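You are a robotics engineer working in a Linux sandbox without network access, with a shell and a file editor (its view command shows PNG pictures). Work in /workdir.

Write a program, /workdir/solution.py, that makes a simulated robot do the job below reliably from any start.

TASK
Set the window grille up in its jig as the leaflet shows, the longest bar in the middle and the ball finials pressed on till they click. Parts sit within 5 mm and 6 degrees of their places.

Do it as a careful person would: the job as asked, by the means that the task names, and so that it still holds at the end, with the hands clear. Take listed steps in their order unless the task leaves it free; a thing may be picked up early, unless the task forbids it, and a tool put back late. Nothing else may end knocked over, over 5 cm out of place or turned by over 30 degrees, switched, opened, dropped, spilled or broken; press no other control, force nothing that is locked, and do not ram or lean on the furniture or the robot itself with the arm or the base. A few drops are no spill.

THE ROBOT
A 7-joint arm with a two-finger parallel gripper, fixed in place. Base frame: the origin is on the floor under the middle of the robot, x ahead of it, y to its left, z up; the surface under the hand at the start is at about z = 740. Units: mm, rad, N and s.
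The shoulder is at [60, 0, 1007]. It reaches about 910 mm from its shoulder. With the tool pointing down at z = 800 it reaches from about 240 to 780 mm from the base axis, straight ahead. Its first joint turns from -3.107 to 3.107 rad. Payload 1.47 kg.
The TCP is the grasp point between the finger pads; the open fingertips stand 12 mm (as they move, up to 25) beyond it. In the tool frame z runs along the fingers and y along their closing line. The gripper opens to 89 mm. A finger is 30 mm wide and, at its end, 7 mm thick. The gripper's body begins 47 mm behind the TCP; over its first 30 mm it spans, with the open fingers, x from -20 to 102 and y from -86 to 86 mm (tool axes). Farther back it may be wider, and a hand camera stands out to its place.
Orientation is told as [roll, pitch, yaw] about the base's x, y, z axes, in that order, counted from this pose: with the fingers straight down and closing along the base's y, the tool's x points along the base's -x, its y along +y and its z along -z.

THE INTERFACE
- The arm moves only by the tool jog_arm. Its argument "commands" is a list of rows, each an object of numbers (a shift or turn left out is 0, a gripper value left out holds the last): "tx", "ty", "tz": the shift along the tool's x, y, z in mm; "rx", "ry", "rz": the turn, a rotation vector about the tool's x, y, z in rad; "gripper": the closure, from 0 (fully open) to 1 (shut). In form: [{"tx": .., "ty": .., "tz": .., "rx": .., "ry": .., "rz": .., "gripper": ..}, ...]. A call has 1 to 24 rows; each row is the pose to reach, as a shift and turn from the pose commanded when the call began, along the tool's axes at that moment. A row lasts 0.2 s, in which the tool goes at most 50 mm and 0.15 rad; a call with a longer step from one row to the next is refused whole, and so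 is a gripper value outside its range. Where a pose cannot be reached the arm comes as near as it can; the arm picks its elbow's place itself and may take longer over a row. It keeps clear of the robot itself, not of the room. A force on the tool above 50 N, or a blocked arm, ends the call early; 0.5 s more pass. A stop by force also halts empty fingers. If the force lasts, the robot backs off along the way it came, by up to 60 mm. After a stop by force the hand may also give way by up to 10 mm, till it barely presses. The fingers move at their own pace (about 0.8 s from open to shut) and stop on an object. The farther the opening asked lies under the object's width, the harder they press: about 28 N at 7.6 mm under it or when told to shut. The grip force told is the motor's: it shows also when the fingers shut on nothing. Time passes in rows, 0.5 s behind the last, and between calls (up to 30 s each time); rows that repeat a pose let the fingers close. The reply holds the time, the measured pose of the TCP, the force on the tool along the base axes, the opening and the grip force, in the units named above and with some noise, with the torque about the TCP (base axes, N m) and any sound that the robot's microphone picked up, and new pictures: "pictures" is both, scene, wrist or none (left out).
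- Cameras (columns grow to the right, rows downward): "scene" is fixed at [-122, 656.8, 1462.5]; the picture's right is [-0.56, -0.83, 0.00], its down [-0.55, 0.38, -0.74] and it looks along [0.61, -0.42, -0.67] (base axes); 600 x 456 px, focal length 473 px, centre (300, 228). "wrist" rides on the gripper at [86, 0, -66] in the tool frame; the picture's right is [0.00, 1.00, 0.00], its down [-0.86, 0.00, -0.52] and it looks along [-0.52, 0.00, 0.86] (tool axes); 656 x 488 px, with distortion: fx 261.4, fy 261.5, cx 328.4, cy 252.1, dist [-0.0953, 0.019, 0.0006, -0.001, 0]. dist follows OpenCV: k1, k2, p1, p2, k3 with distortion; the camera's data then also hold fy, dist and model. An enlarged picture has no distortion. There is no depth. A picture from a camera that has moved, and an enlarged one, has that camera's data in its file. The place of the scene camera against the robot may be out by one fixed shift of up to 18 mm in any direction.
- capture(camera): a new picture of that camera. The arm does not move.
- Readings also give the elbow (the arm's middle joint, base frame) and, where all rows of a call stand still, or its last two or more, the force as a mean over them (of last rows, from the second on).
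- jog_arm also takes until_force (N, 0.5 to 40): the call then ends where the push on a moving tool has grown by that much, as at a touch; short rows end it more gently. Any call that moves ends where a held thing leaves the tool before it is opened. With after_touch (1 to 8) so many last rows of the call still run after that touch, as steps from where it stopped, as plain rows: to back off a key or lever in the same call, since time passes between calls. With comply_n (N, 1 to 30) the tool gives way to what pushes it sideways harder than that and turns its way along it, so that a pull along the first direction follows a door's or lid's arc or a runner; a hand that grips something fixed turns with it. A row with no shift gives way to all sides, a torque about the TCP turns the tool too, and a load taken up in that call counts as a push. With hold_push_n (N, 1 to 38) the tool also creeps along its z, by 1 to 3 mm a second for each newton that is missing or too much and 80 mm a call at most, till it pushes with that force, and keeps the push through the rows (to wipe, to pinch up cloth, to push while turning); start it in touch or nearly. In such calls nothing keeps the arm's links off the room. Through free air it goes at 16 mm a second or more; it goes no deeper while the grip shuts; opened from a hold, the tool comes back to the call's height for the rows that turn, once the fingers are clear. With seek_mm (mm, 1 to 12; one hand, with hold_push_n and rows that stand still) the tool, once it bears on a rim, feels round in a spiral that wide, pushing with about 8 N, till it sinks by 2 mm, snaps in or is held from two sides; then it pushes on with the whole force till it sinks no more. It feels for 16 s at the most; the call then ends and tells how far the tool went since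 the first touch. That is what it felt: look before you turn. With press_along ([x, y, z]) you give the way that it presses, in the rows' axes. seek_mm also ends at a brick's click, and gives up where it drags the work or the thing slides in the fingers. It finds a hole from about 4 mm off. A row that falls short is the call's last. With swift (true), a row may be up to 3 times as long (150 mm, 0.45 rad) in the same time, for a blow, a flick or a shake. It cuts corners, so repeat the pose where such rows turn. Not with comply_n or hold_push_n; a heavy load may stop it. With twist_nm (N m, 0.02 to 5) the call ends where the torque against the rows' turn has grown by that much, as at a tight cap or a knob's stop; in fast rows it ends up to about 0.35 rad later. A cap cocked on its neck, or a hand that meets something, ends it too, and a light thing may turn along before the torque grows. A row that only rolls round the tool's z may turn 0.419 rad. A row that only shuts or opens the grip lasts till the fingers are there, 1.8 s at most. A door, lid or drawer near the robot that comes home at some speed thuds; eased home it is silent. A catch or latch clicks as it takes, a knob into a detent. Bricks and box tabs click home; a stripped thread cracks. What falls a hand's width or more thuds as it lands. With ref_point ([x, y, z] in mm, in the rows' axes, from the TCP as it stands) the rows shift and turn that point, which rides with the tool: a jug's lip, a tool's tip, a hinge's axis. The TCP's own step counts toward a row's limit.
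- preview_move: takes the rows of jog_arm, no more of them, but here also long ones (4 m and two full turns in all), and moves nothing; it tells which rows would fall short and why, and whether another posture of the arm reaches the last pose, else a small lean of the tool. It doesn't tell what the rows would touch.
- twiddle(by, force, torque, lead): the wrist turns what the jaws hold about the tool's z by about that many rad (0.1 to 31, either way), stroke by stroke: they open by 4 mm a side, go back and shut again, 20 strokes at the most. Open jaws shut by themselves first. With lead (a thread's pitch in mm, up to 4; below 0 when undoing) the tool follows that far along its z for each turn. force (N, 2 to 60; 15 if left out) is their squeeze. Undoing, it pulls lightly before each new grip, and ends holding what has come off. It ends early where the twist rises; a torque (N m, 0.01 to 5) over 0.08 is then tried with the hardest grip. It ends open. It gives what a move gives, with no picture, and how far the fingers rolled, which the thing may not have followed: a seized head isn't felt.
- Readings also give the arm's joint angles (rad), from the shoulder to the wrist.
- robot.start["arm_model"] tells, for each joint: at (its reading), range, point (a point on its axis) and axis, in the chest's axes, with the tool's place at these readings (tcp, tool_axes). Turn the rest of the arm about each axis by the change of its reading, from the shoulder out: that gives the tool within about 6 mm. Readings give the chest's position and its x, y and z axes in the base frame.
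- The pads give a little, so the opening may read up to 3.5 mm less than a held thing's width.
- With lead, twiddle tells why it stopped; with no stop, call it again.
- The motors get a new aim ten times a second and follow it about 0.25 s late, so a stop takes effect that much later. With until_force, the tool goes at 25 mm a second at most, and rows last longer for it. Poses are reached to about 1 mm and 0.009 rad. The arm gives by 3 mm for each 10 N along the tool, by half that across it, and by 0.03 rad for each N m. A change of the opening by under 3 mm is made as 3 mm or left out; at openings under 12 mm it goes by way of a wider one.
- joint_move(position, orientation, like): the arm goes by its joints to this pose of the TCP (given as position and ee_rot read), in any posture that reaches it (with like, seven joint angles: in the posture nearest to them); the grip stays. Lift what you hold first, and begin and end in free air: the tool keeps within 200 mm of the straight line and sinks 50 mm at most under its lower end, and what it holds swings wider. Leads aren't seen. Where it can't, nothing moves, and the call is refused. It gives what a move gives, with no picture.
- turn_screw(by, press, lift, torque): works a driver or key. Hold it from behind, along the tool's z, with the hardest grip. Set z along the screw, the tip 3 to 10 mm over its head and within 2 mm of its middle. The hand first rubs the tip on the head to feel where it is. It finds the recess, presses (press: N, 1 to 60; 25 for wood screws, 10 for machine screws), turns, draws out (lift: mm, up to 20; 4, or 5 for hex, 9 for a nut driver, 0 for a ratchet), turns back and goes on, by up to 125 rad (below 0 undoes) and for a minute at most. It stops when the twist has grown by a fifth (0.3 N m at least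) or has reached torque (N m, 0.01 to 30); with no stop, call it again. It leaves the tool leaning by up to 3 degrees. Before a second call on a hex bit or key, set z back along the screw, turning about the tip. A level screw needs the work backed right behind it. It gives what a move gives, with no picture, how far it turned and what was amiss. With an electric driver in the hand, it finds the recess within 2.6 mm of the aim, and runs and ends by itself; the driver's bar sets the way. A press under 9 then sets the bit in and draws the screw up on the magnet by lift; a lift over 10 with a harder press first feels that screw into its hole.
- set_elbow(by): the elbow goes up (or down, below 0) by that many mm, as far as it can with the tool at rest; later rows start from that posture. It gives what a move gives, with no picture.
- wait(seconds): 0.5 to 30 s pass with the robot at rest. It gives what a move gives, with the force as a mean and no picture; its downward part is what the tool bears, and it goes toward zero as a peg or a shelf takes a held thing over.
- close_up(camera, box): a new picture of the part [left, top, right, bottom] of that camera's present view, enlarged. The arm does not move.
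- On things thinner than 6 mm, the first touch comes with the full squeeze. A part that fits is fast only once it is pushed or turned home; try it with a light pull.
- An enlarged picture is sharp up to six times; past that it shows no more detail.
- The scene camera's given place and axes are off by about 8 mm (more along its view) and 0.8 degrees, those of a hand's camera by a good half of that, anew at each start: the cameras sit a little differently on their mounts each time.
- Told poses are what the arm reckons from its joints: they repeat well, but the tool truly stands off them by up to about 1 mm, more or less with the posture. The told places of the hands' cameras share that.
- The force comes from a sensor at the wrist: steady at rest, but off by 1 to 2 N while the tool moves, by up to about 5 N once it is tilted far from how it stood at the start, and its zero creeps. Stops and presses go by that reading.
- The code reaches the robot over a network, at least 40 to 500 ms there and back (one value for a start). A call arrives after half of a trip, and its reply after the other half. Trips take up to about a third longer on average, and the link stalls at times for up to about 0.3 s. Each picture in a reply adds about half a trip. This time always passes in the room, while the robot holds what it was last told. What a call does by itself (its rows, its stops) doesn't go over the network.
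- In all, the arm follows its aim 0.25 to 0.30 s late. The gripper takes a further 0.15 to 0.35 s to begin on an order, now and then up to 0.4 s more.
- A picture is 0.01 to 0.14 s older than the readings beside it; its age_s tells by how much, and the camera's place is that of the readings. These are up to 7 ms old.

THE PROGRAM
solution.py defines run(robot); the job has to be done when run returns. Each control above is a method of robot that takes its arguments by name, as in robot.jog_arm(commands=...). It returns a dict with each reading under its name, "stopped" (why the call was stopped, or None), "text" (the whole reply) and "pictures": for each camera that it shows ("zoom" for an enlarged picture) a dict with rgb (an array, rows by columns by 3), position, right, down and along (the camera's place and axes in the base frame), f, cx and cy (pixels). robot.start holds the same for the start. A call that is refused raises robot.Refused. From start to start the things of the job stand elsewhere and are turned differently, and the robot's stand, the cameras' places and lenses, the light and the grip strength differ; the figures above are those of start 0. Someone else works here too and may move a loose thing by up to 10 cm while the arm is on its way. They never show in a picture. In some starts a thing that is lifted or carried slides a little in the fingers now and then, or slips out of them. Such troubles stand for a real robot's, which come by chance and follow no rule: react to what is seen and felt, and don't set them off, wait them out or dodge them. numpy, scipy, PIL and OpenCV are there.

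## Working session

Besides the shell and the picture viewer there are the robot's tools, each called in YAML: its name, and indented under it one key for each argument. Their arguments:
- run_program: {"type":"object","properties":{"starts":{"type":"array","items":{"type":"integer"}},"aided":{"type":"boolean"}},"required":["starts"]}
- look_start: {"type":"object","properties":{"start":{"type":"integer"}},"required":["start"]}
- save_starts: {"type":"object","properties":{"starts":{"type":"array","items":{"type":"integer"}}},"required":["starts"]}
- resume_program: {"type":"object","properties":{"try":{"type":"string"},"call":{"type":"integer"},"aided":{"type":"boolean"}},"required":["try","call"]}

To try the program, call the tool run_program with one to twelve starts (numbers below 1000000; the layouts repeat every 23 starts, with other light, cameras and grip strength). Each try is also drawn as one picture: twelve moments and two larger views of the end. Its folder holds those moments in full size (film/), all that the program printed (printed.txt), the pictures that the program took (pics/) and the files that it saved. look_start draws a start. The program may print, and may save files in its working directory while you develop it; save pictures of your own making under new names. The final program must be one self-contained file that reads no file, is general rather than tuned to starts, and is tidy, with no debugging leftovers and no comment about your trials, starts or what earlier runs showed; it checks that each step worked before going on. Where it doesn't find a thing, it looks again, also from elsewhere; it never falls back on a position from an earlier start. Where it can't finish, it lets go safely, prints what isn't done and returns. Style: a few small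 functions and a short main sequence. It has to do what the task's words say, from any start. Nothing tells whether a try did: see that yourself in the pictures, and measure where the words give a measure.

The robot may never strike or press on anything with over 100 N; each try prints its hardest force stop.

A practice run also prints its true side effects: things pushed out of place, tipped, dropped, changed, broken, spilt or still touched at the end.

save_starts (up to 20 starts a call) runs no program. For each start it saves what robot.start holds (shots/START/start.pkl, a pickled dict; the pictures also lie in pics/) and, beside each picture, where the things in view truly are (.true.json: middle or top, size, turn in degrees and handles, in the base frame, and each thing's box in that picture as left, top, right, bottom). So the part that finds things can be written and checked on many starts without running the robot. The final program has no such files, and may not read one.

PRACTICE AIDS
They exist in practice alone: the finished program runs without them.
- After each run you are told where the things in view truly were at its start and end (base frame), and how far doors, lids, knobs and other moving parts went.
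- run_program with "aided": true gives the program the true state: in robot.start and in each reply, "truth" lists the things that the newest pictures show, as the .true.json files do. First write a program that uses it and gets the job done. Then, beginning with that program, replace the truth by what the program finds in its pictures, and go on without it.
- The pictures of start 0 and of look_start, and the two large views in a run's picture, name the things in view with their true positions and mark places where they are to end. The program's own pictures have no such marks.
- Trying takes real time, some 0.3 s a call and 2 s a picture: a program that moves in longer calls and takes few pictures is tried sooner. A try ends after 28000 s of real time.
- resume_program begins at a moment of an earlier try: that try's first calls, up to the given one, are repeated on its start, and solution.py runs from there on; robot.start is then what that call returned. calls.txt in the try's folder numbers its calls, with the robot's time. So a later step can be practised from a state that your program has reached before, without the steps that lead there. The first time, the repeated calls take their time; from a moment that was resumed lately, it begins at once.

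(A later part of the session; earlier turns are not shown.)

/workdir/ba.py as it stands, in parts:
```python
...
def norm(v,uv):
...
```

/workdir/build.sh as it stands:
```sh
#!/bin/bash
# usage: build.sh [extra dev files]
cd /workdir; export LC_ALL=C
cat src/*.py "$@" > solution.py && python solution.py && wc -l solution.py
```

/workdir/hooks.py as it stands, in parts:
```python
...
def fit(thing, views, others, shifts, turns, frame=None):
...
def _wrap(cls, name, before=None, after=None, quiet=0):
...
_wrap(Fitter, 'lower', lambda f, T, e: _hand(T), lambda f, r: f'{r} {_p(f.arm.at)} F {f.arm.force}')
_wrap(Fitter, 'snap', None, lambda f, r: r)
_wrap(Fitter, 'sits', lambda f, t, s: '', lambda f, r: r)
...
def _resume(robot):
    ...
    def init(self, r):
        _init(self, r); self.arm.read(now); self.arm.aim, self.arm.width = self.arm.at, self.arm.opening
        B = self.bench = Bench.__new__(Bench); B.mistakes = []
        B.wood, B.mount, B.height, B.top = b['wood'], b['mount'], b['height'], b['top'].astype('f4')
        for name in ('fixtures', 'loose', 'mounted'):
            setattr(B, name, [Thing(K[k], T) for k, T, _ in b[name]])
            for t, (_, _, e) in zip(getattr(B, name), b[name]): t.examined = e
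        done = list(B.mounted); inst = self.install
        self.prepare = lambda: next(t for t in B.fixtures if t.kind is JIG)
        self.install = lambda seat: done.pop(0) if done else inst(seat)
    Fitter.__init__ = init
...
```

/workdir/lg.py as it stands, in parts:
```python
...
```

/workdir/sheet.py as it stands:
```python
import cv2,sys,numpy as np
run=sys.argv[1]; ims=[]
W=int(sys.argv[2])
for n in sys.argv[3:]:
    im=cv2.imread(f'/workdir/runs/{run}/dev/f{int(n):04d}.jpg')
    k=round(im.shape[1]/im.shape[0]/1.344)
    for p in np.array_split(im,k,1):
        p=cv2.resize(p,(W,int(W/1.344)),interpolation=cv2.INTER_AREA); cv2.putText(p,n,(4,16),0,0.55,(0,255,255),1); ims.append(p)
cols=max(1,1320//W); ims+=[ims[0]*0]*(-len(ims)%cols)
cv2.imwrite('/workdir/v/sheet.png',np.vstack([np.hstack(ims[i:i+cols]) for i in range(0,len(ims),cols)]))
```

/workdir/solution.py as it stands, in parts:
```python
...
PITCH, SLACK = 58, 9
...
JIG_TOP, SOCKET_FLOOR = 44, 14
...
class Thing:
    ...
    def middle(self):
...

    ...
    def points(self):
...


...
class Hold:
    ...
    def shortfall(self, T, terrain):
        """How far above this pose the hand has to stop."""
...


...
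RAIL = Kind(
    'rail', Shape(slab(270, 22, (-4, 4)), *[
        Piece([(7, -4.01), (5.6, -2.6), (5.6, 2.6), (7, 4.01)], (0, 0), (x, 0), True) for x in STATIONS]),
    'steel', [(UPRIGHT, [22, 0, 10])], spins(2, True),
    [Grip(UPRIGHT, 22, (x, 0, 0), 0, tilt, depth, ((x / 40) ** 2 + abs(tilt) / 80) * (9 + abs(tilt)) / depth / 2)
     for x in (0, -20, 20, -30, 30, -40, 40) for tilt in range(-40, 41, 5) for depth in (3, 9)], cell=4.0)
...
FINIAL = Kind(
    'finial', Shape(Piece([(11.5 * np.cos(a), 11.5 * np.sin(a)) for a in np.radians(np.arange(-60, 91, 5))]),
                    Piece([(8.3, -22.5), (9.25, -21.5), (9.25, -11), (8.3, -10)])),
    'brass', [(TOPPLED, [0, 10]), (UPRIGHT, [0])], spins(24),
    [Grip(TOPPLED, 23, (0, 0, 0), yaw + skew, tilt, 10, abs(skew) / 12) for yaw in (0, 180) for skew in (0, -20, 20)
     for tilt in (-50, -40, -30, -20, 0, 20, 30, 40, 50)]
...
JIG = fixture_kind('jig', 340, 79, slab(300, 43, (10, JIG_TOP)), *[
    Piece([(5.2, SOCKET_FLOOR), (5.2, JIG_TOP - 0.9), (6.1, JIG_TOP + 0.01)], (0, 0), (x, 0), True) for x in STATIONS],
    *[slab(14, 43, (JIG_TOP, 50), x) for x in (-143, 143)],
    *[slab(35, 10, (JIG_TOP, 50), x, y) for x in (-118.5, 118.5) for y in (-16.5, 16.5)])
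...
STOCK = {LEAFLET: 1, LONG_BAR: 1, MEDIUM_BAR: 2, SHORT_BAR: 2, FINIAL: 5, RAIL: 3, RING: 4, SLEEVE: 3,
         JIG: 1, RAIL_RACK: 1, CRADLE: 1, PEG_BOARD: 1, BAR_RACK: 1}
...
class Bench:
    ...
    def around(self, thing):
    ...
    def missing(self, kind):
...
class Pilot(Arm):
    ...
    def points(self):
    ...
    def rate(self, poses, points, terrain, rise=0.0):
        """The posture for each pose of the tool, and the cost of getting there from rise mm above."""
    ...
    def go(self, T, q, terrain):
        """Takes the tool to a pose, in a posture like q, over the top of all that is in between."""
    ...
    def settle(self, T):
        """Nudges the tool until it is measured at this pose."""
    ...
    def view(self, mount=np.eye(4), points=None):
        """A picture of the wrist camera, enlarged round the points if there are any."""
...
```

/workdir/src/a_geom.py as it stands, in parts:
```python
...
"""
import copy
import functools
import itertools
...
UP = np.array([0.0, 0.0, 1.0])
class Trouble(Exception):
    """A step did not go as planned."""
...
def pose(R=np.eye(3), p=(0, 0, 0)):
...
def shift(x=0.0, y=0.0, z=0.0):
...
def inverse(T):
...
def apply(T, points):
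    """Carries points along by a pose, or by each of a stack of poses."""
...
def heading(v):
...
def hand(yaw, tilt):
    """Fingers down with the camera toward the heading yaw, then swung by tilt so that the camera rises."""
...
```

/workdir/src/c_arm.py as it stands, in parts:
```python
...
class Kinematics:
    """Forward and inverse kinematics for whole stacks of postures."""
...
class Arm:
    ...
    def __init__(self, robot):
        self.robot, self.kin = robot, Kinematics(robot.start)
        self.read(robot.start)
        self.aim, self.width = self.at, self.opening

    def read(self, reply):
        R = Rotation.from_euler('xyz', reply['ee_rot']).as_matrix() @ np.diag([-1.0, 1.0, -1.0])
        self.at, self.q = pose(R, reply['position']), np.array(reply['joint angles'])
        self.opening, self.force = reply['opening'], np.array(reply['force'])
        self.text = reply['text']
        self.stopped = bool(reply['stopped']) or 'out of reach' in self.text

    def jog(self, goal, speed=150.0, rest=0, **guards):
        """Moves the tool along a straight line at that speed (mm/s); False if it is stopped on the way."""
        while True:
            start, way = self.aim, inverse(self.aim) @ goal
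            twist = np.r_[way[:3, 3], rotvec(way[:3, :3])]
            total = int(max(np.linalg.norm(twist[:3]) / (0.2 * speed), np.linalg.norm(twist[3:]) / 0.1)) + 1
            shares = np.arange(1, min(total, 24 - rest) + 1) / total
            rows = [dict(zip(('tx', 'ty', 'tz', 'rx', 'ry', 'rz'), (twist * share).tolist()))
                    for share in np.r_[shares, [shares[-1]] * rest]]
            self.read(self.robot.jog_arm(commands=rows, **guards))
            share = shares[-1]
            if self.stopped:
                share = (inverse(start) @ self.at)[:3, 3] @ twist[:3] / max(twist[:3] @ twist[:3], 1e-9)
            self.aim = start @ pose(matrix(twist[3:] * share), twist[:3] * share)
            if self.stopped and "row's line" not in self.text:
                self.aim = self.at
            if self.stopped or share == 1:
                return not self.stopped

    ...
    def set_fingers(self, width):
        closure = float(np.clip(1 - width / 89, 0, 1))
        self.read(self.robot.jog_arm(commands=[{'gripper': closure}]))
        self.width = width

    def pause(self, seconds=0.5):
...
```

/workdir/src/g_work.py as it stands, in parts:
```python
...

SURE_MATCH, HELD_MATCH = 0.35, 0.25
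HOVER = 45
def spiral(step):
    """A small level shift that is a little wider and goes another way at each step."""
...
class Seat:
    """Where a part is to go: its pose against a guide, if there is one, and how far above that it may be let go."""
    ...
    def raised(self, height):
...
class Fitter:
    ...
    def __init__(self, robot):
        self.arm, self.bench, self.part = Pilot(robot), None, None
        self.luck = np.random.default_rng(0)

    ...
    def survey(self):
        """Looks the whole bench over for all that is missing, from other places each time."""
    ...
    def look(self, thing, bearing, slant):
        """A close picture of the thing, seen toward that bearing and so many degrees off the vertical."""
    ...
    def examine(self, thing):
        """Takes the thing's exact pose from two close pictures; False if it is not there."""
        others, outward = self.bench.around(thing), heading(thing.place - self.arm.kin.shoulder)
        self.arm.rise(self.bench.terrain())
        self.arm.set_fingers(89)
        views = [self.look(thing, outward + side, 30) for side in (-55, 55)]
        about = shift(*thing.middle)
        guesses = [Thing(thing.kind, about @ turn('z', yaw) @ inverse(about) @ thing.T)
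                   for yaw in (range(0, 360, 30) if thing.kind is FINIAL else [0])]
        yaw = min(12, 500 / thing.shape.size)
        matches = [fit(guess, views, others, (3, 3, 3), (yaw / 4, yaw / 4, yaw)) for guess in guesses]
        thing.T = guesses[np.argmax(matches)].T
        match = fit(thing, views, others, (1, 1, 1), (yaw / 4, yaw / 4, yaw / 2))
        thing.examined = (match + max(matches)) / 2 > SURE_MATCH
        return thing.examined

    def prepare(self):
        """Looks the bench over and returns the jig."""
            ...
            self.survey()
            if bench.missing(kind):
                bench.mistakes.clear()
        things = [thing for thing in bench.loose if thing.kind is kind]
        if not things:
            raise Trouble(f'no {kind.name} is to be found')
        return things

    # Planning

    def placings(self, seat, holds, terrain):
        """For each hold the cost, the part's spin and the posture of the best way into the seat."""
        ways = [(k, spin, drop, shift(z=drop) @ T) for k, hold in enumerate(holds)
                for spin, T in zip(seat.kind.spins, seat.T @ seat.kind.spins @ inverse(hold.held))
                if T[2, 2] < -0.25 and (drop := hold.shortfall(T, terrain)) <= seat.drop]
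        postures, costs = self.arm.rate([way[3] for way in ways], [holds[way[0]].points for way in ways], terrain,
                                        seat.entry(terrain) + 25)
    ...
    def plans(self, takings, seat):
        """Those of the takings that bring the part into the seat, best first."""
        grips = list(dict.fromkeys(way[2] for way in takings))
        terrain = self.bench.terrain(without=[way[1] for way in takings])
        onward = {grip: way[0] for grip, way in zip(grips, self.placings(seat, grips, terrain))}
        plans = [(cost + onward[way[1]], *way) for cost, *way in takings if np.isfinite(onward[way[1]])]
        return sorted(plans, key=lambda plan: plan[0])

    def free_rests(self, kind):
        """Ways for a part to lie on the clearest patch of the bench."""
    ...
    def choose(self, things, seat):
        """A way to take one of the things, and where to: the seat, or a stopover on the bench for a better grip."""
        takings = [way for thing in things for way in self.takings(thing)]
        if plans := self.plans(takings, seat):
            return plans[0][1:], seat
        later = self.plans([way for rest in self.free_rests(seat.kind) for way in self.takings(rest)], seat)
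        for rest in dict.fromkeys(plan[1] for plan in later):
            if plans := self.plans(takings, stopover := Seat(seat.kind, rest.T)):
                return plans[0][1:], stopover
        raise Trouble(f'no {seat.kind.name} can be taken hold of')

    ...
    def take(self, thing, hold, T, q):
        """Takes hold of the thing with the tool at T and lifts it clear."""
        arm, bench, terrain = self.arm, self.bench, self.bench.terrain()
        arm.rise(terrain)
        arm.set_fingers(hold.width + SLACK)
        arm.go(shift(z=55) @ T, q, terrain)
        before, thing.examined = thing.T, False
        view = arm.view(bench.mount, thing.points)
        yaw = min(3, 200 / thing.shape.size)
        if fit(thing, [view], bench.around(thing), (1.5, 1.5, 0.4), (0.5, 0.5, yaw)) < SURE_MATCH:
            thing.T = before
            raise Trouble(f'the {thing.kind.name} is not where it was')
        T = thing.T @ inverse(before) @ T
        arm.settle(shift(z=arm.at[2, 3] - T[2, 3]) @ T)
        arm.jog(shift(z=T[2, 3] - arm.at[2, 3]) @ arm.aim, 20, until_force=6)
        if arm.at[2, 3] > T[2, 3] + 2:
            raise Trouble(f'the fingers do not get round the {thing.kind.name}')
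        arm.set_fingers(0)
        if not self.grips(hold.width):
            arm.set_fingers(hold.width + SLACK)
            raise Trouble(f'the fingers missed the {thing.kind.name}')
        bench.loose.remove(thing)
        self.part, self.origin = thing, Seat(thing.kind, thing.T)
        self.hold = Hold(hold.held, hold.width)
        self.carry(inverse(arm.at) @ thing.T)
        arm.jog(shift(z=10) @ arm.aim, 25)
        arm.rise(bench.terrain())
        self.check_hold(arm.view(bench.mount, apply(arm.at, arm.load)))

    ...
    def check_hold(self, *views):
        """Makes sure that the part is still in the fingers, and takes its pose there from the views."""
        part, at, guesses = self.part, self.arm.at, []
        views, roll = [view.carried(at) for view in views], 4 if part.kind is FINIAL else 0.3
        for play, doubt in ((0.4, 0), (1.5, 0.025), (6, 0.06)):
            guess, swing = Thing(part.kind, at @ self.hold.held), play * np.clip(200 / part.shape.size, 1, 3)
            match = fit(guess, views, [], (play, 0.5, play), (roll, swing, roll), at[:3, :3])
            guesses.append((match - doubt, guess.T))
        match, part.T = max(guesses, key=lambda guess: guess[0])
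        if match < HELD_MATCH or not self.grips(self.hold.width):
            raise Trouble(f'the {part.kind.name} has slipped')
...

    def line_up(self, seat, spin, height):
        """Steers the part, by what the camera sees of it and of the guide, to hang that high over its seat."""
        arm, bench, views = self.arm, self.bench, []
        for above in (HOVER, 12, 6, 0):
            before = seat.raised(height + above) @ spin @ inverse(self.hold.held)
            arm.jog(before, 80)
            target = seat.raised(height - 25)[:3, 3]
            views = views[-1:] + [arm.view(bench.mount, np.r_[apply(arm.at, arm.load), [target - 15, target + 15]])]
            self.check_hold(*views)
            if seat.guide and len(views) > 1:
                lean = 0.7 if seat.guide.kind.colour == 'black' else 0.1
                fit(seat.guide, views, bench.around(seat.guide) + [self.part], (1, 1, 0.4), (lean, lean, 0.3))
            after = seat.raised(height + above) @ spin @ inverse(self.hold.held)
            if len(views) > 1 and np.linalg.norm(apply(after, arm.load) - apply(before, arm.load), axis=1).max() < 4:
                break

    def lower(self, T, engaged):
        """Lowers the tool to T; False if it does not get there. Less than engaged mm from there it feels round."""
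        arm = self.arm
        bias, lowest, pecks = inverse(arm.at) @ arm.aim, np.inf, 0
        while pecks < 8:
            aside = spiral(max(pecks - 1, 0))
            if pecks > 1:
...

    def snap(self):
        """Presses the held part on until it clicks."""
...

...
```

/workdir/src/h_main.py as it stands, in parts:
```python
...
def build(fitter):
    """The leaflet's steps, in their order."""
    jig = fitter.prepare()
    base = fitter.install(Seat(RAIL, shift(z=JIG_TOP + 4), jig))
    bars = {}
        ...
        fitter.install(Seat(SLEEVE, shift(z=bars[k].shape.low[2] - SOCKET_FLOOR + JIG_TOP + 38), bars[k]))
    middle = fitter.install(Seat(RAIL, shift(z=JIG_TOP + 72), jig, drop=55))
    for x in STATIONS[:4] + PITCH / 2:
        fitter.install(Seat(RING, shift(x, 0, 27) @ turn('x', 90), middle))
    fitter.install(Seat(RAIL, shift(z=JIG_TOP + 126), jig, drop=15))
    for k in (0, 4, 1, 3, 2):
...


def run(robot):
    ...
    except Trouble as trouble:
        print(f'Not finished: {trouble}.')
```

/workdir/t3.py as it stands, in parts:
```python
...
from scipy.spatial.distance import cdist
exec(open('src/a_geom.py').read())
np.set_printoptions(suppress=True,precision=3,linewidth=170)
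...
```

```bash
cd /workdir && export OMP_NUM_THREADS=1 && python - <<'E'
p='src/c_arm.py'; s=open(p).read()
s=s.replace("self.robot, self.kin = robot, Kinematics(robot.start)","self.robot, self.kin, self.clicks = robot, Kinematics(robot.start), 0")
s=s.replace("        self.aim, self.width = self.at, self.opening\n","        self.aim = self.at\n").replace("        self.width = width\n","")
s=s.replace("        self.text = reply['text']\n","        self.text = reply['text']\n        self.clicks += 'snap' in self.text\n")
open(p,'w').write(s)
p='src/g_work.py'; s=open(p).read()
def sub(a,b,new):
    global s
    i=s.index(a); j=s.index(b,i) if b else len(s); s=s[:i]+new+s[j:]
s=s.replace("SURE_MATCH, HELD_MATCH = 0.35, 0.25","SURE_MATCH, FAIR_MATCH = 0.38, 0.28")
s=s.replace("self.luck = np.random.default_rng(0)","self.luck, self.setbacks = np.random.default_rng(0), 0")
sub("        yaw = min(12, 500 / thing.shape.size)","    # Planning",'''        yaw, loose = min(12, 500 / thing.shape.size), thing in self.bench.loose
        rise, lean = (3, yaw / 4) if loose else (0.1, 0.02)
        matches = [fit(guess, views, others, (3, 3, rise), (lean, lean, yaw)) for guess in guesses]
        thing.T = guesses[np.argmax(matches)].T
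        match = fit(thing, views, others, (1, 1, rise / 3), (lean, lean, yaw / 2))
        thing.examined = (match + max(matches)) / 2 > (SURE_MATCH if loose else FAIR_MATCH)
        return thing.examined

    def stock(self, kind):
        """The things of a kind that are not mounted, each seen from close by; looks round again while any is missing."""
        bench = self.bench
        pool = bench.loose if kind.grips else bench.fixtures
        for surveys in range(5):
            if surveys:
                self.survey()
            if surveys and bench.missing(kind):
                bench.mistakes.clear()
            for thing in [thing for thing in pool if thing.kind is kind and not thing.examined]:
                if not self.examine(thing):
                    pool.remove(thing)
                    bench.mistakes.append(thing)
            if not bench.missing(kind):
                break
        things = [thing for thing in pool if thing.kind is kind]
        if not things:
            raise Trouble(f'no {kind.name} is to be found')
        return things

''')
s=s.replace("""        plans = [(cost + onward[way[1]], *way) for cost, *way in takings if np.isfinite(onward[way[1]])]""",
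"""        plans = [(cost + onward[way[1]] + self.luck.uniform(0, self.setbacks), *way)
                 for cost, *way in takings if np.isfinite(onward[way[1]])]""")
s=s.replace("""        takings = [way for thing in things for way in self.takings(thing)]
""","""        astray = [thing for thing in things if np.linalg.norm(thing.place - seat.T[:3, 3]) < 25]
        takings = [way for thing in astray or things for way in self.takings(thing)]
""")
s=s.replace("self.part, self.origin = thing, Seat(thing.kind, thing.T)","self.part, self.origin = thing, Seat(thing.kind, thing.T, drop=12)")
s=s.replace("(roll, swing, roll), at[:3, :3])","(roll, swing, roll), at @ shift(z=10))").replace("HELD_MATCH","FAIR_MATCH")
sub("    def line_up(self","    def lower(self",'''    def line_up(self, seat, spin, height):
        """Looks at the part and at its guide from two heights over the seat, until they are seen to be in line."""
        arm, guide, views = self.arm, seat.guide, []
        home = guide and guide.T
        for above in (HOVER, 12, 25, 6):
            before = seat.raised(height + above) @ spin @ inverse(self.hold.held)
            arm.jog(before, 80)
            target = seat.raised(height - 30)[:3, 3]
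            views = views[-1:] + [arm.view(self.bench.mount, np.r_[apply(arm.at, arm.load), [target - 15, target + 15]])]
            self.check_hold(*views)
            if len(views) < 2:
                continue
            if guide:
                guide.T, lean = home, 0.8 if guide.kind.colour == 'black' else 0.05
                if fit(guide, views, self.bench.around(guide) + [self.part], (0.8, 0.8, 0.3), (lean, lean, 0.2),
                       shift(*guide.middle[:2], guide.points[:, 2].min())) < FAIR_MATCH:
                    guide.T = home
            after = seat.raised(height + above) @ spin @ inverse(self.hold.held)
            if np.linalg.norm(apply(after, arm.load) - apply(before, arm.load), axis=1).max() < 5:
                return

''')
sub("    def snap(self):",None,'''    def press(self, clicks):
        """Presses down until the count of clicks heard has passed that number; False if it does not."""
        arm, start, calm = self.arm, self.arm.aim, self.arm.force[2]
        while arm.clicks == clicks and arm.force[2] - calm < 39 and start[2, 3] - arm.aim[2, 3] < 26:
            arm.jog(shift(z=-2.5) @ arm.aim, 10)
        arm.jog(start, 20)
        return arm.clicks > clicks

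    def put(self, seat):
        """Sets the held part in the seat, a finial until it clicks, and takes the hand away."""
        arm, terrain, clicks = self.arm, self.bench.terrain(), self.arm.clicks
        cost, spin, q = self.placings(seat, [self.hold], terrain)[0]
        if not np.isfinite(cost):
            raise Trouble(f'the {seat.kind.name} does not go in as it is held')
        entry, snaps = seat.entry(terrain), seat.kind is FINIAL and seat.guide
        arm.go(seat.raised(entry + HOVER) @ spin @ inverse(self.hold.held), q, terrain)
        for attempt in range(6):
            self.line_up(seat, spin, entry)
            T = seat.T @ spin @ inverse(self.hold.held)
            drop = max(self.hold.shortfall(T, terrain), 2.0 if snaps else 0)
            if drop > seat.drop + 3:
                raise Trouble(f'the {seat.kind.name} does not go in as it is held')
            arm.settle(spiral(attempt) @ seat.raised(entry) @ inverse(seat.T) @ T)
            if self.lower(spiral(attempt) @ shift(z=drop) @ T, entry - drop - 9) and (not snaps or self.press(clicks)):
                return self.let_go(seat.T)
            arm.jog(shift(z=T[2, 3] + entry - arm.at[2, 3] + 5) @ arm.aim, 30)
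        raise Trouble(f'the {seat.kind.name} does not go in')

    def let_go(self, T):
        """Opens the fingers, leaving the part at about this pose."""
        self.arm.jog(shift(z=max(self.arm.at[2, 3] - self.arm.aim[2, 3], 0)) @ self.arm.aim, 20)
        self.arm.set_fingers(self.hold.width + SLACK)
        self.part.T, self.part.examined = T, False
        self.bench.loose.append(self.part)
        self.part, self.arm.load = None, np.zeros((0, 3))
        self.arm.rise(self.bench.terrain())

    def set_down(self):
        """Lowers whatever is in the fingers on to a clear patch of the bench, by feel."""
        arm, terrain = self.arm, self.bench.terrain()
        place = self.free_rests(self.part.kind)[0].middle + UP * (arm.points[:, 2].max() + 50)
        poses = [shift(*place) @ hand(yaw, 0) for yaw in range(0, 360, 30)]
        postures, costs = arm.rate(poses, [arm.points], terrain)
        if np.isfinite(costs.min()):
            arm.go(poses[costs.argmin()], postures[costs.argmin()], terrain)
            arm.jog(shift(z=self.bench.height + 27 - arm.at[2, 3]) @ arm.aim, 25, until_force=5)
        self.let_go(arm.at @ self.hold.held)

    def recover(self):
        """Frees the hand after trouble: a part that is still held goes back where it came from, or on the bench."""
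        for way_out in (lambda: self.put(self.origin), self.set_down):
            self.arm.pause()
            if self.part and self.arm.opening > 5:
                with contextlib.suppress(Trouble):
                    self.arm.rise(self.bench.terrain())
                    way_out()
        if self.part:
            self.arm.set_fingers(self.hold.width + 2 * SLACK)
        self.part, self.arm.load = None, np.zeros((0, 3))

    def sits(self, thing, seat):
        """Whether the thing is seen to sit in its seat."""
        jig = self.stock(JIG)[0]
        outward = heading(jig.T[:3, 1] * np.sign(jig.T[:3, 1] @ (jig.place - self.arm.kin.shoulder)))
        self.arm.set_fingers(89)
        views, lean = [], min(2.5, 200 / thing.shape.size)
        for side, slant in ((20, 50), (-35, 45), (60, 35)):
            views.append(self.look(Thing(seat.kind, seat.T), outward + side, slant))
            thing.T = seat.T
            match = fit(thing, views, self.bench.around(thing), (1.5, 1.5, 2.5), (lean, lean, lean))
            off = np.abs(thing.points - apply(seat.T, thing.shape.sample)).max(0)
            if match > FAIR_MATCH and off[2] < 3.5 and off[:2].max() < 5.5:
                return True
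        return False

    def install(self, seat):
        """Brings a part of the right kind into the seat, trying again after any trouble; returns the part."""
        self.setbacks = 0
        for _ in range(10):
            try:
                (thing, *way), goal = self.choose(self.stock(seat.kind), seat)
                self.take(thing, *way)
                self.put(goal)
                if goal is seat and self.sits(thing, seat):
                    self.bench.loose.remove(thing)
                    self.bench.mounted.append(thing)
                    return thing
            except Trouble as trouble:
                print(f'Trying again: {trouble}.')
                self.recover()
                self.setbacks += 1
                if self.setbacks % 3 == 0:
                    self.bench.loose.clear()
        raise Trouble(f'a {seat.kind.name} could not be set in its place')
''')
open(p,'w').write(s)
p='src/a_geom.py'; s=open(p).read()
s=s.replace("import copy\n","import contextlib\nimport copy\n")
open(p,'w').write(s)
p='src/h_main.py'; s=open(p).read()
s=s.replace("    jig = fitter.prepare()\n","    fitter.survey()\n    jig = fitter.stock(JIG)[0]\n")
s=s.replace("Seat(RAIL, shift(z=JIG_TOP + 72), jig, drop=55)","Seat(RAIL, base.T @ shift(z=68), drop=55)").replace("Seat(RAIL, shift(z=JIG_TOP + 126), jig, drop=15)","Seat(RAIL, base.T @ shift(z=122), drop=15)")
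s=s.replace("""        print(f'Not finished: {trouble}.')""","""        mounted = [thing.kind for thing in fitter.bench.mounted] if fitter.bench else []
        left = [f'{count - mounted.count(kind)} x {kind.name}' for kind, count in STOCK.items()
                if kind.grips and mounted.count(kind) < count]
        print(f'Stopped, as {trouble}. Not mounted: {", ".join(left)}.')""")
open(p,'w').write(s)
p='hooks.py'; s=open(p).read()
s=s.replace("_wrap(Fitter, 'snap', None, lambda f, r: r)","_wrap(Fitter, 'press', None, lambda f, r: r)\n_wrap(Fitter, 'set_down', lambda f: '')")
s=s.replace("self.arm.aim, self.arm.width = self.arm.at, self.arm.opening","self.arm.aim = self.arm.at")
s=s.replace("        self.prepare = lambda: next(t for t in B.fixtures if t.kind is JIG)\n","        def skip(): del self.survey\n        self.survey = skip\n")
open(p,'w').write(s)
E
grep -n "def prepare" src/*.py; echo "dict(survey=6, recover=5)" > dev.cfg; ./build.sh hooks.py; python -m pyflakes solution.py 2>&1 | head
```

```text
1478 solution.py
python3.13: No module named pyflakes
```

```bash
cd /workdir && python - <<'E'
p='src/g_work.py'; s=open(p).read()
s=s.replace("""off[:2].max() < 5.5:
                return True""","""off[:2].max() < 5.5:
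                thing.T = seat.T
                fit(thing, views, self.bench.around(thing), (1.2, 1.2, 0.2), (0.01, 0.01, lean / 2))
                return True""")
open(p,'w').write(s)
E
./build.sh hooks.py
```

```text
1480 solution.py
```

run_program:
  starts: [1,3,6,0]
  aided: true

```text
start 1: the program ran to its end; ended at 1888 s after 1158 calls; force stops 0; side effects: none; picture: runs/018_start1/film.png
truly, at the start (base frame, mm): punched rail middle [622.0, 156.0, 766.0], turned -45.0 degrees; punched rail middle [661.0, 195.0, 766.0], turned -45.0 degrees; punched rail middle [700.0, 233.0, 766.0], turned -45.0 degrees; short square bar middle [301.0, 625.0, 844.0], turned -45.0 degrees; medium square bar middle [199.0, 727.0, 857.0], turned -45.0 degrees; long square bar middle [165.0, 761.0, 869.0], turned -45.0 degrees; medium square bar middle [233.0, 693.0, 857.0], turned -45.0 degrees; short square bar middle [267.0, 659.0, 844.0], turned -45.0 degrees; knuckled sleeve middle [41.0, 470.0, 770.0], turned -49.0 degrees; knuckled sleeve middle [175.0, 555.0, 770.0], turned -141.0 degrees; knuckled sleeve middle [262.0, 550.0, 770.0], turned 62.0 degrees; scroll ring middle [230.0, 470.0, 763.0], turned 103.0 degrees; scroll ring middle [368.0, 498.0, 763.0], turned -58.0 degrees; scroll ring middle [241.0, 792.0, 748.0], turned -30.0 degrees; scroll ring middle [450.0, 487.0, 763.0], turned -156.0 degrees; ball finial middle [449.0, 395.0, 763.0], turned -66.0 degrees
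truly, at the end (base frame, mm): punched rail middle [396.0, 396.0, 788.0], turned 135.0 degrees; punched rail middle [396.0, 396.0, 856.0], turned -45.0 degrees; punched rail middle [700.0, 233.0, 766.0], turned -45.0 degrees; short square bar middle [478.0, 314.0, 844.0], turned -135.0 degrees; medium square bar middle [354.0, 438.0, 857.0], turned -45.0 degrees; long square bar middle [396.0, 396.0, 869.0], turned -45.0 degrees; medium square bar middle [437.0, 356.0, 857.0], turned -135.0 degrees; short square bar middle [314.0, 478.0, 844.0], turned 45.0 degrees; knuckled sleeve middle [479.0, 314.0, 822.0], turned 179.0 degrees; knuckled sleeve middle [397.0, 397.0, 822.0], turned -64.0 degrees; knuckled sleeve middle [314.0, 479.0, 822.0], turned 62.0 degrees; scroll ring middle [417.0, 377.0, 883.0], turned -46.0 degrees; scroll ring middle [376.0, 419.0, 883.0], turned -46.0 degrees; scroll ring middle [241.0, 792.0, 748.0], turned -30.0 degrees; scroll ring middle [457.0, 336.0, 883.0], turned 135.0 degrees; ball finial middle [449.0, 395.0, 763.0], turned -66.0 degrees
Trying again: the medium bar is not where it was.
Trying again: the medium bar is not where it was.
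Trying again: the medium bar is not where it was.
Trying again: the hand was stopped on its way up.
Trying again: the long bar does not go in.
Trying again: no ring can be taken hold of.

start 3: the program ran to its end; ended at 921 s after 523 calls; force stops 0; side effects: none; picture: runs/018_start3/film.png
truly, at the start (base frame, mm): punched rail middle [764.0, 14.0, 766.0], turned -45.0 degrees; punched rail middle [802.0, 51.0, 766.0], turned -46.0 degrees; punched rail middle [841.0, 92.0, 766.0], turned -45.0 degrees; short square bar middle [443.0, 484.0, 844.0], turned -45.0 degrees; medium square bar middle [341.0, 586.0, 857.0], turned -45.0 degrees; long square bar middle [307.0, 619.0, 869.0], turned -45.0 degrees; medium square bar middle [375.0, 552.0, 857.0], turned -45.0 degrees; short square bar middle [409.0, 518.0, 844.0], turned -45.0 degrees; knuckled sleeve middle [147.0, 375.0, 770.0], turned -56.0 degrees; knuckled sleeve middle [635.0, 408.0, 770.0], turned -159.0 degrees; knuckled sleeve middle [390.0, 328.0, 770.0], turned 44.0 degrees; scroll ring middle [140.0, 557.0, 763.0], turned -116.0 degrees; scroll ring middle [396.0, 238.0, 763.0], turned -62.0 degrees; scroll ring middle [242.0, 317.0, 763.0], turned 50.0 degrees; scroll ring middle [382.0, 122.0, 763.0], turned 152.0 degrees; ball finial middle [458.0, 184.0, 750.0], turned 149.0 degrees
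truly, at the end (base frame, mm): punched rail middle [538.0, 254.0, 788.0], turned -45.0 degrees; punched rail middle [802.0, 51.0, 766.0], turned -46.0 degrees; punched rail middle [841.0, 92.0, 766.0], turned -45.0 degrees; short square bar middle [443.0, 484.0, 844.0], turned -45.0 degrees; medium square bar middle [341.0, 586.0, 857.0], turned -45.0 degrees; long square bar middle [307.0, 619.0, 869.0], turned -45.0 degrees; medium square bar middle [375.0, 552.0, 857.0], turned -45.0 degrees; short square bar middle [409.0, 518.0, 844.0], turned -45.0 degrees; knuckled sleeve middle [147.0, 375.0, 770.0], turned -56.0 degrees; knuckled sleeve middle [635.0, 408.0, 770.0], turned -159.0 degrees; knuckled sleeve middle [390.0, 328.0, 770.0], turned 44.0 degrees; scroll ring middle [140.0, 557.0, 763.0], turned -116.0 degrees; scroll ring middle [396.0, 238.0, 763.0], turned -62.0 degrees; scroll ring middle [242.0, 317.0, 763.0], turned 50.0 degrees; scroll ring middle [382.0, 122.0, 763.0], turned 152.0 degrees; ball finial middle [458.0, 184.0, 750.0], turned 149.0 degrees
Trying again: no short bar is to be found.

start 6: the program ran to its end; ended at 1028 s after 751 calls; force stops 0; side effects: none; picture: runs/018_start6/film.png
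truly, at the start (base frame, mm): punched rail middle [440.0, -481.0, 766.0], turned -90.0 degrees; punched rail middle [505.0, -480.0, 766.0], turned -90.0 degrees; punched rail middle [558.0, -483.0, 766.0], turned -84.0 degrees; short square bar middle [555.0, 79.0, 844.0], turned -90.0 degrees; medium square bar middle [555.0, 223.0, 857.0], turned -90.0 degrees; long square bar middle [555.0, 271.0, 869.0], turned -90.0 degrees; medium square bar middle [555.0, 175.0, 857.0], turned -90.0 degrees; short square bar middle [555.0, 127.0, 844.0], turned -90.0 degrees; knuckled sleeve middle [627.0, -12.0, 770.0], turned 55.0 degrees; knuckled sleeve middle [367.0, -114.0, 770.0], turned 73.0 degrees; knuckled sleeve middle [566.0, -244.0, 770.0], turned 86.0 degrees; scroll ring middle [396.0, 101.0, 763.0], turned -179.0 degrees; scroll ring middle [282.0, -166.0, 763.0], turned 33.0 degrees; scroll ring middle [378.0, -52.0, 748.0], turned -98.0 degrees; scroll ring middle [308.0, -97.0, 763.0], turned -51.0 degrees; ball finial middle [387.0, -209.0, 750.0], turned -97.0 degrees
truly, at the end (base frame, mm): punched rail middle [460.0, -151.0, 788.0], turned -90.0 degrees; punched rail middle [505.0, -480.0, 766.0], turned -90.0 degrees; punched rail middle [558.0, -483.0, 766.0], turned -84.0 degrees; short square bar middle [460.0, -266.0, 844.0], turned -180.0 degrees; medium square bar middle [460.0, -208.0, 857.0], turned -180.0 degrees; long square bar middle [460.0, -150.0, 869.0], turned -90.0 degrees; medium square bar middle [460.0, -92.0, 857.0], turned -90.0 degrees; short square bar middle [460.0, -34.0, 844.0], turned 0.0 degrees; knuckled sleeve middle [627.0, -12.0, 770.0], turned 55.0 degrees; knuckled sleeve middle [367.0, -114.0, 770.0],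 turned 73.0 degrees; knuckled sleeve middle [566.0, -244.0, 770.0], turned 86.0 degrees; scroll ring middle [396.0, 101.0, 763.0], turned -179.0 degrees; scroll ring middle [282.0, -166.0, 763.0], turned 33.0 degrees; scroll ring middle [378.0, -52.0, 748.0], turned -98.0 degrees; scroll ring middle [308.0, -97.0, 763.0], turned -51.0 degrees; ball finial middle [387.0, -209.0, 750.0], turned -97.0 degrees
Trying again: there is no free way for the arm.
Trying again: there is no free way for the arm.
Trying again: there is no free way for the arm.

start 0: the program ran to its end; ended at 786 s after 479 calls; force stops 0; side effects: none; picture: runs/018_start0/film.png
truly, at the start (base frame, mm): punched rail middle [764.0, 9.0, 766.0], turned -46.0 degrees; punched rail middle [802.0, 47.0, 766.0], turned -46.0 degrees; punched rail middle [841.0, 92.0, 766.0], turned -45.0 degrees; short square bar middle [443.0, 484.0, 844.0], turned -45.0 degrees; medium square bar middle [341.0, 586.0, 857.0], turned -45.0 degrees; long square bar middle [307.0, 619.0, 869.0], turned -45.0 degrees; medium square bar middle [375.0, 552.0, 857.0], turned -45.0 degrees; short square bar middle [409.0, 518.0, 844.0], turned -45.0 degrees; knuckled sleeve middle [472.0, 512.0, 770.0], turned 99.0 degrees; knuckled sleeve middle [594.0, 313.0, 770.0], turned 32.0 degrees; knuckled sleeve middle [477.0, 143.0, 770.0], turned -172.0 degrees; scroll ring middle [237.0, 559.0, 763.0], turned -65.0 degrees; scroll ring middle [334.0, 338.0, 763.0], turned 146.0 degrees; scroll ring middle [551.0, 523.0, 763.0], turned 19.0 degrees; scroll ring middle [257.0, 254.0, 763.0], turned 78.0 degrees; ball finial middle [388.0, 139.0, 750.0], turned 171.0 degrees
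truly, at the end (base frame, mm): punched rail middle [538.0, 254.0, 788.0], turned -45.0 degrees; punched rail middle [802.0, 47.0, 766.0], turned -46.0 degrees; punched rail middle [841.0, 92.0, 766.0], turned -45.0 degrees; short square bar middle [443.0, 484.0, 844.0], turned -45.0 degrees; medium square bar middle [341.0, 586.0, 857.0], turned -45.0 degrees; long square bar middle [307.0, 619.0, 869.0], turned -45.0 degrees; medium square bar middle [375.0, 552.0, 857.0], turned -45.0 degrees; short square bar middle [409.0, 518.0, 844.0], turned -45.0 degrees; knuckled sleeve middle [472.0, 512.0, 770.0], turned 99.0 degrees; knuckled sleeve middle [594.0, 313.0, 770.0], turned 32.0 degrees; knuckled sleeve middle [477.0, 143.0, 770.0], turned -172.0 degrees; scroll ring middle [237.0, 559.0, 763.0], turned -65.0 degrees; scroll ring middle [334.0, 338.0, 763.0], turned 146.0 degrees; scroll ring middle [551.0, 523.0, 763.0], turned 19.0 degrees; scroll ring middle [257.0, 254.0, 763.0], turned 78.0 degrees; ball finial middle [388.0, 139.0, 750.0], turned 171.0 degrees
Trying again: no short bar is to be found.
```

```bash
cd /workdir; ls -la --time-style=full-iso runs/018_start*/dev/log.txt runs/018_start*/dev/start.pkl | awk '{print $7,$9}' | cut -c1-8,19-; python lg.py 018_start0 130 300 | cut -c1-150| head -24; python lg.py 018_start6 0 2000 | tail -14
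```

```text
18:08:52 runs/018_start0/dev/log.txt
17:59:11 runs/018_start0/dev/start.pkl
18:27:54 runs/018_start1/dev/log.txt
17:59:11 runs/018_start1/dev/start.pkl
18:10:31 runs/018_start3/dev/log.txt
17:59:11 runs/018_start3/dev/start.pkl
18:12:45 runs/018_start6/dev/log.txt
17:59:10 runs/018_start6/dev/start.pkl
143 fit#16 short bar m=0.33 d=[0.2 0.4 -0.2] r=[-0.6 0.1 -6.9] e=[-0.9 0.1 0.3]
143 fit#17 short bar m=0.34 d=[0 0 0] r=[0 0 -1.5] e=[-0.9 0.1 0.4]
143 examine short bar [229.8 -97.1 193.5]
158 fit#18 short bar m=0.35 d=[-0.6 -0.1 0.7] r=[-0.3 0.1 -9.4] e=[-1. 0.3 0.6]
158 fit#19 short bar m=0.38 d=[0 0 0] r=[0 0 -1.9] e=[-1.1 0.3 0.7]
158 survey 
202 best -> short bar 0.38/0.28 [729. 128. 744.] short bar 0.26/0.26 [878. 17. 758.]
202 examine short bar [-225.6 -135.9 3.1]
215 fit#20 short bar m=0.25 d=[8.3 -4.7 1.8] r=[0.5 0.6 -0.3] 
215 fit#21 short bar m=0.27 d=[-0.9 -1.2 -0.7] r=[0.2 0.7 -0.1] 
215 examine short bar [-403.3 17.7 18.2]
224 fit#22 short bar m=0.32 d=[3.9 -4.4 -2.2] r=[0 -0.2 3.5] 
224 fit#23 short bar m=0.31 d=[-0.1 -0.2 -0.1] r=[-0.1 -0.1 0.1] 
224 survey 
268 best -> 
268 survey 
728 examine sleeve [-92.4 -106.5 27.9]
742 fit#73 sleeve m=0.49 d=[-0.9 -0.8 1.4] r=[0.2 -0.1 0] e=[0.1 1.2 0.2]
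742 fit#74 sleeve m=0.49 d=[0 0 0] r=[0 0 0] e=[0.1 1.2 0.2]
742 examine sleeve [37.2 93. 29.6]
743 TROUBLE in examine there is no free way for the arm
743 recover 
745 examine sleeve [37.2 93. 29.6]
746 TROUBLE in examine there is no free way for the arm
746 recover 
748 examine sleeve [37.2 93. 29.6]
749 TROUBLE in examine there is no free way for the arm
749 recover 
751 STOP survey
751 end 468 MB
```

```bash
cd /workdir && python sheet.py 018_start0 440 17 19 23; python lg.py 018_start1 0 2000 | grep -v "plans\|take ->\|sits" | awk '/TROUBLE|survey|~|False|recover|install|set_down/ {print; next} /m=0\.[0-3]/ {print}' | cut -c1-130
```

```text
0 survey 
60 install ==== rail [0 0 48.]
133 install ==== short bar [-116.4 0.6 194.8]
194 install ==== short bar [115.2 -0.6 194.5]
228 install ==== medium bar [-59.1 -1.3 219.4]
251 fit#36 medium bar m=0.38 d=[0.2 -1.6 0.8] r=[-0.6 1.1 1.3] e=[-1.1 -1.1 -0.3]
251 fit#37 medium bar m=0.36 d=[0.1 0 0] r=[-0.1 0.2 0.2] e=[-1.3 -1.2 -0.3]
251 survey 
295 survey 
361 fit#40 medium bar m=0.34 d=[-1.5 1.7 -0.1] r=[-0.3 0 0.3] e=[2.9 -0.2 -0.6]
361 TROUBLE in take the medium bar is not where it was
361 recover 
381 fit#43 medium bar m=0.32 d=[-1.5 1. 0] r=[-0.1 0 -0.4] e=[2.8 -0.6 -0.6]
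381 TROUBLE in take the medium bar is not where it was
381 recover 
399 fit#46 medium bar m=0.29 d=[-2.5 2.4 0.1] r=[-0.1 -0.7 0.1] e=[2.9 0.9 -0.7]
399 TROUBLE in take the medium bar is not where it was
399 recover 
401 survey 
505 install ==== medium bar [57.4 0.1 219.2]
517 ~ jog_arm row 3: the held thing le z 996.5 F [0.2, 0.5, -0.8] op 0.0
517 TROUBLE in take the hand was stopped on its way up
517 recover 
520 survey 
581 fit#59 medium bar m=0.37 d=[-1.2 2.8 -2.6] r=[-0.1 0.3 -17.8] e=[-1.1 -0.6 -1.3]
615 install ==== long bar [-0.8 -0.5 244.1]
650 ~ jog_arm row 5: F changed by as m z 1007.5 F [-0.5, 0.4, 0.2] op 10.1
651 ~ jog_arm row 5: F changed by as m z 1007.5 F [-0.6, 0.3, 0.8] op 10.1
651 lower -> False [8. -1.1 266.8] F [-0.6 0.3 0.8]
661 ~ jog_arm row 5: F changed by as m z 1007.6 F [-0.5, 0.5, 0.4] op 10.1
662 ~ jog_arm row 5: F changed by as m z 1007.6 F [-0.6, 0.2, 0.2] op 10.1
662 lower -> False [8.4 -1.2 266.9] F [-0.6 0.2 0.2]
672 ~ jog_arm row 5: F changed by as m z 1007.4 F [-0.8, 0.3, 0.3] op 10.1
673 ~ jog_arm row 5: F changed by as m z 1007.3 F [-0.9, -0.1, 0.7] op 10.1
673 lower -> False [6.7 0.6 266.6] F [-0.9 -0.1 0.7]
683 ~ jog_arm row 5: F changed by as m z 1007.5 F [-0.6, 0.3, 0.0] op 10.1
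684 ~ jog_arm row 5: F changed by as m z 1007.4 F [-1.0, 0.6, -0.1] op 10.1
684 lower -> False [9.1 -2.8 266.7] F [-1. 0.6 -0.1]
694 ~ jog_arm row 5: F changed by as m z 1007.3 F [-0.5, 0.5, 0.4] op 10.1
695 ~ jog_arm row 5: F changed by as m z 1007.4 F [-0.6, 0.2, 0.5] op 10.1
695 lower -> False [7.9 0.1 266.7] F [-0.6 0.2 0.5]
705 ~ jog_arm row 5: F changed by as m z 1007.3 F [-0.6, 0.1, 0.3] op 10.1
706 ~ jog_arm row 5: F changed by as m z 1007.3 F [-0.7, 0.2, 0.7] op 10.1
706 lower -> False [4.8 -2.3 266.6] F [-0.7 0.2 0.7]
707 TROUBLE in put the long bar does not go in
707 recover 
773 install ==== sleeve [-116. -0.2 81.5]
853 install ==== sleeve [0 -1.5 81.]
892 install ==== sleeve [115.5 0 81.3]
930 install ==== rail [-0.6 0 114.9]
988 install ==== ring [-87.3 -1.1 141.8]
1078 install ==== ring [-29.9 -1.1 141.6]
1116 install ==== ring [28.4 -1.1 141.3]
1158 install ==== ring [86.4 -3.2 141.1]
1158 STOP recover
```

View /workdir/v/sheet.png

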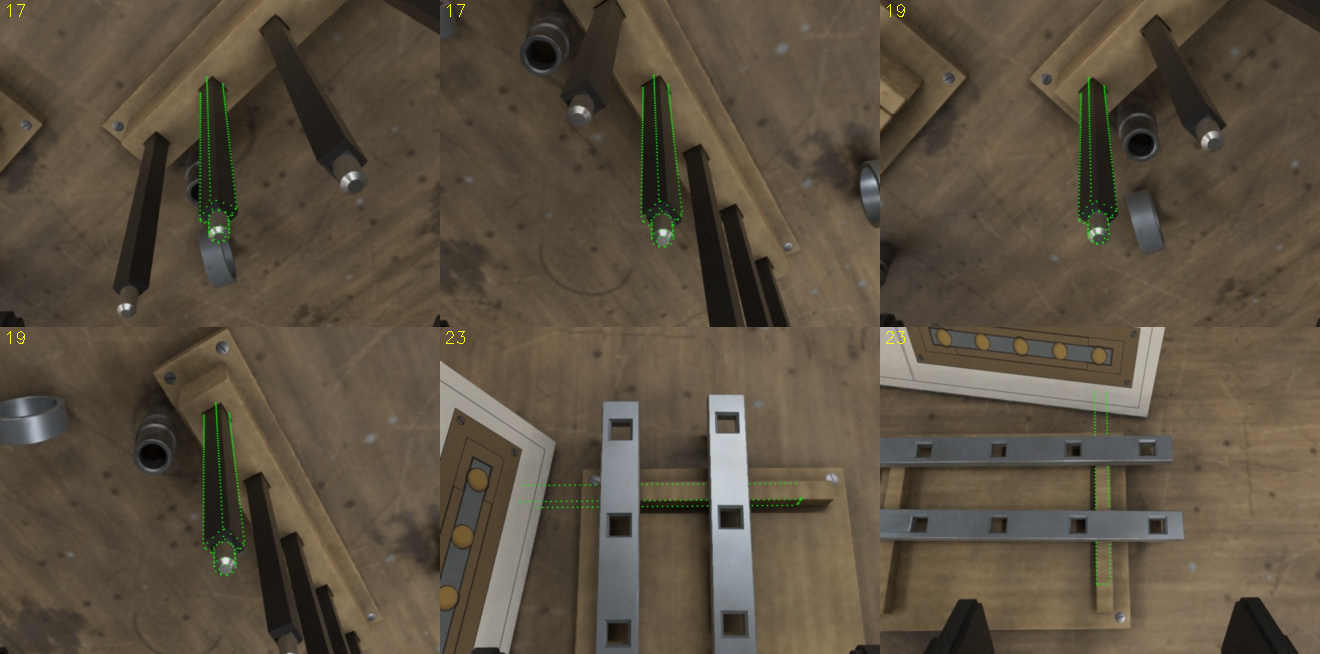

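```bash
cd /workdir && python lg.py 018_start1 615 773 | grep -v "~\|False\|plans" | cut -c1-130 | head -22;  python lg.py 018_start1 707 773 | grep -v "~\|False\|plans" | cut -c1-130; python sheet.py 018_start1 660 $(python lg.py 018_start1 636 649 | grep -o "hold#[0-9]*" | tr -d 'hold#' | tail -2)
```

```text
615 fit#66 medium bar m=0.69 d=[-0.5 0.7 -0.2] r=[-0.1 0.1 0] e=[-0.3 -0.2 -0.4]
615 fit#67 medium bar m=0.68 d=[-0.8 0.2 0] r=[0 0 0.1] e=[-0.4 -0.5 -0.2]
615 install ==== long bar [-0.8 -0.5 244.1]
615 examine long bar [420.4 -95.5 243.5]
625 fit#68 long bar m=0.76 d=[0.3 0.6 -0.6] r=[0 0.1 0.5] e=[0.8 -0.5 0.2]
625 fit#69 long bar m=0.76 d=[0 0 0] r=[0 0 0.1] e=[0.8 -0.5 0.2]
625 take long bar [420.6 -88.1 226.4] yaw 90 tilt -40
632 fit#70 long bar m=0.81 d=[-1. 0 -0.1] r=[0 -0.1 0] e=[0 -0.5 0.1]
640 hold#71 m=84/85/78 d=[0 0.1 0] r=[0.1 -0.3 -0.1] op=10.1 e=[0 -0.7 -0.8]
640 take -> op 10.1 held [-16.1 -0.1 -7.4]
644 hold#72 m=62/66/60 d=[0 -0.1 -0.2] r=[-0.1 -1. 0.1] op=10.1 e=[1.3 -1.2 0]
647 hold#73 m=51/51/49 d=[0.1 0.1 0.1] r=[0 0 0] op=10.1 e=[1.3 -1.9 -0.1] tilt 1
647 fit#74 rail m=0.61 d=[-0.4 0.4 -0.1] r=[0 0 0] e=[0.3 0.1 -0.3]
649 lower [7.6 -0.6 228.2] yaw 0 tilt -38
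655 hold#75 m=58/65/61 d=[0.8 0 0.2] r=[0.1 -1. -0.1] op=10.1 e=[3. -2.2 0.1] tilt 1
658 hold#76 m=54/55/48 d=[0 0.2 0] r=[0.1 0 0] op=10.1 e=[2.4 -2.9 -0.6] tilt 2
658 fit#77 rail m=0.61 d=[-0.1 0.1 0] r=[0 0 0] e=[0.2 0.3 -0.4]
660 lower [8.5 -0.4 228.9] yaw 0 tilt -37
666 hold#78 m=67/68/61 d=[-0.1 -0.3 -0.3] r=[0 -0.5 0] op=10.1 e=[3.5 -2.9 -0.2] tilt 2
669 hold#79 m=53/51/51 d=[0.1 0.2 0.1] r=[0 -0.1 0] op=10.1 e=[3.3 -3.2 -0.5] tilt 3
669 fit#80 rail m=0.63 d=[0 0 0] r=[0 0 -0.3] e=[0.2 0.3 -0.3]
671 lower [6.5 0.3 228.8] yaw -0 tilt -37
707 TROUBLE in put the long bar does not go in
707 recover 
715 hold#90 m=71/79/82 d=[-0.2 0 0.5] r=[0.1 2.8 0] op=10.1 e=[1.7 1. -0.2] tilt 4
718 hold#91 m=75/81/82 d=[-0.6 -0.1 0.4] r=[-0.1 1.3 0] op=10.1 e=[0.2 -0.4 -0.1] tilt 2
720 lower [421.3 -88.2 227.2] yaw 90 tilt -39
721 lower -> True [421.1 -88.2 227.2] F [-0.1 0.1 1.]
725 examine long bar [421.3 -95.5 242.7]
737 fit#92 long bar m=0.77 d=[0.3 0 0.1] r=[0 0.1 -0.2] e=[0 -0.6 0.2]
737 fit#93 long bar m=0.77 d=[0 0 0] r=[0 0 0] e=[0 -0.6 0.2]
737 take long bar [421. -89.4 227.5] yaw -90 tilt 30
745 fit#94 long bar m=0.79 d=[0 0.1 0.1] r=[0 0 0] e=[0 -0.4 0.3]
753 hold#95 m=73/73/49 d=[-0.1 0.2 -0.1] r=[0 0.3 0] op=10.1 e=[0.4 -0.5 -0.3]
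753 take -> op 10.1 held [12.4 0.3 -9.5]
758 hold#96 m=69/69/52 d=[-0.1 0.4 0] r=[-0.1 0 0] op=10.1 e=[0.5 -0.4 -0.5]
761 hold#97 m=67/66/62 d=[-0.1 -0.1 -0.1] r=[0 0 0] op=10.1 e=[0.5 -0.4 -0.2]
761 fit#98 rail m=0.50 d=[-0.2 -1.1 0] r=[0 0 -0.2] e=[0.2 -0.5 -0.4]
763 lower [0 5.8 229.4] yaw -89 tilt 30
764 lower -> True [-0.4 5.2 229.6] F [-0.4 0.5 0.6]
773 fit#99 long bar m=0.74 d=[0.2 0.8 0.5] r=[-0.2 0.1 0.1] e=[-0.1 -0.4 0.6]
773 fit#100 long bar m=0.74 d=[0.6 1.4 0.1] r=[0 0 0] e=[0.5 0.5 0.2]
773 install ==== sleeve [-116. -0.2 81.5]
773 examine sleeve [302.5 198.2 28.5]
```

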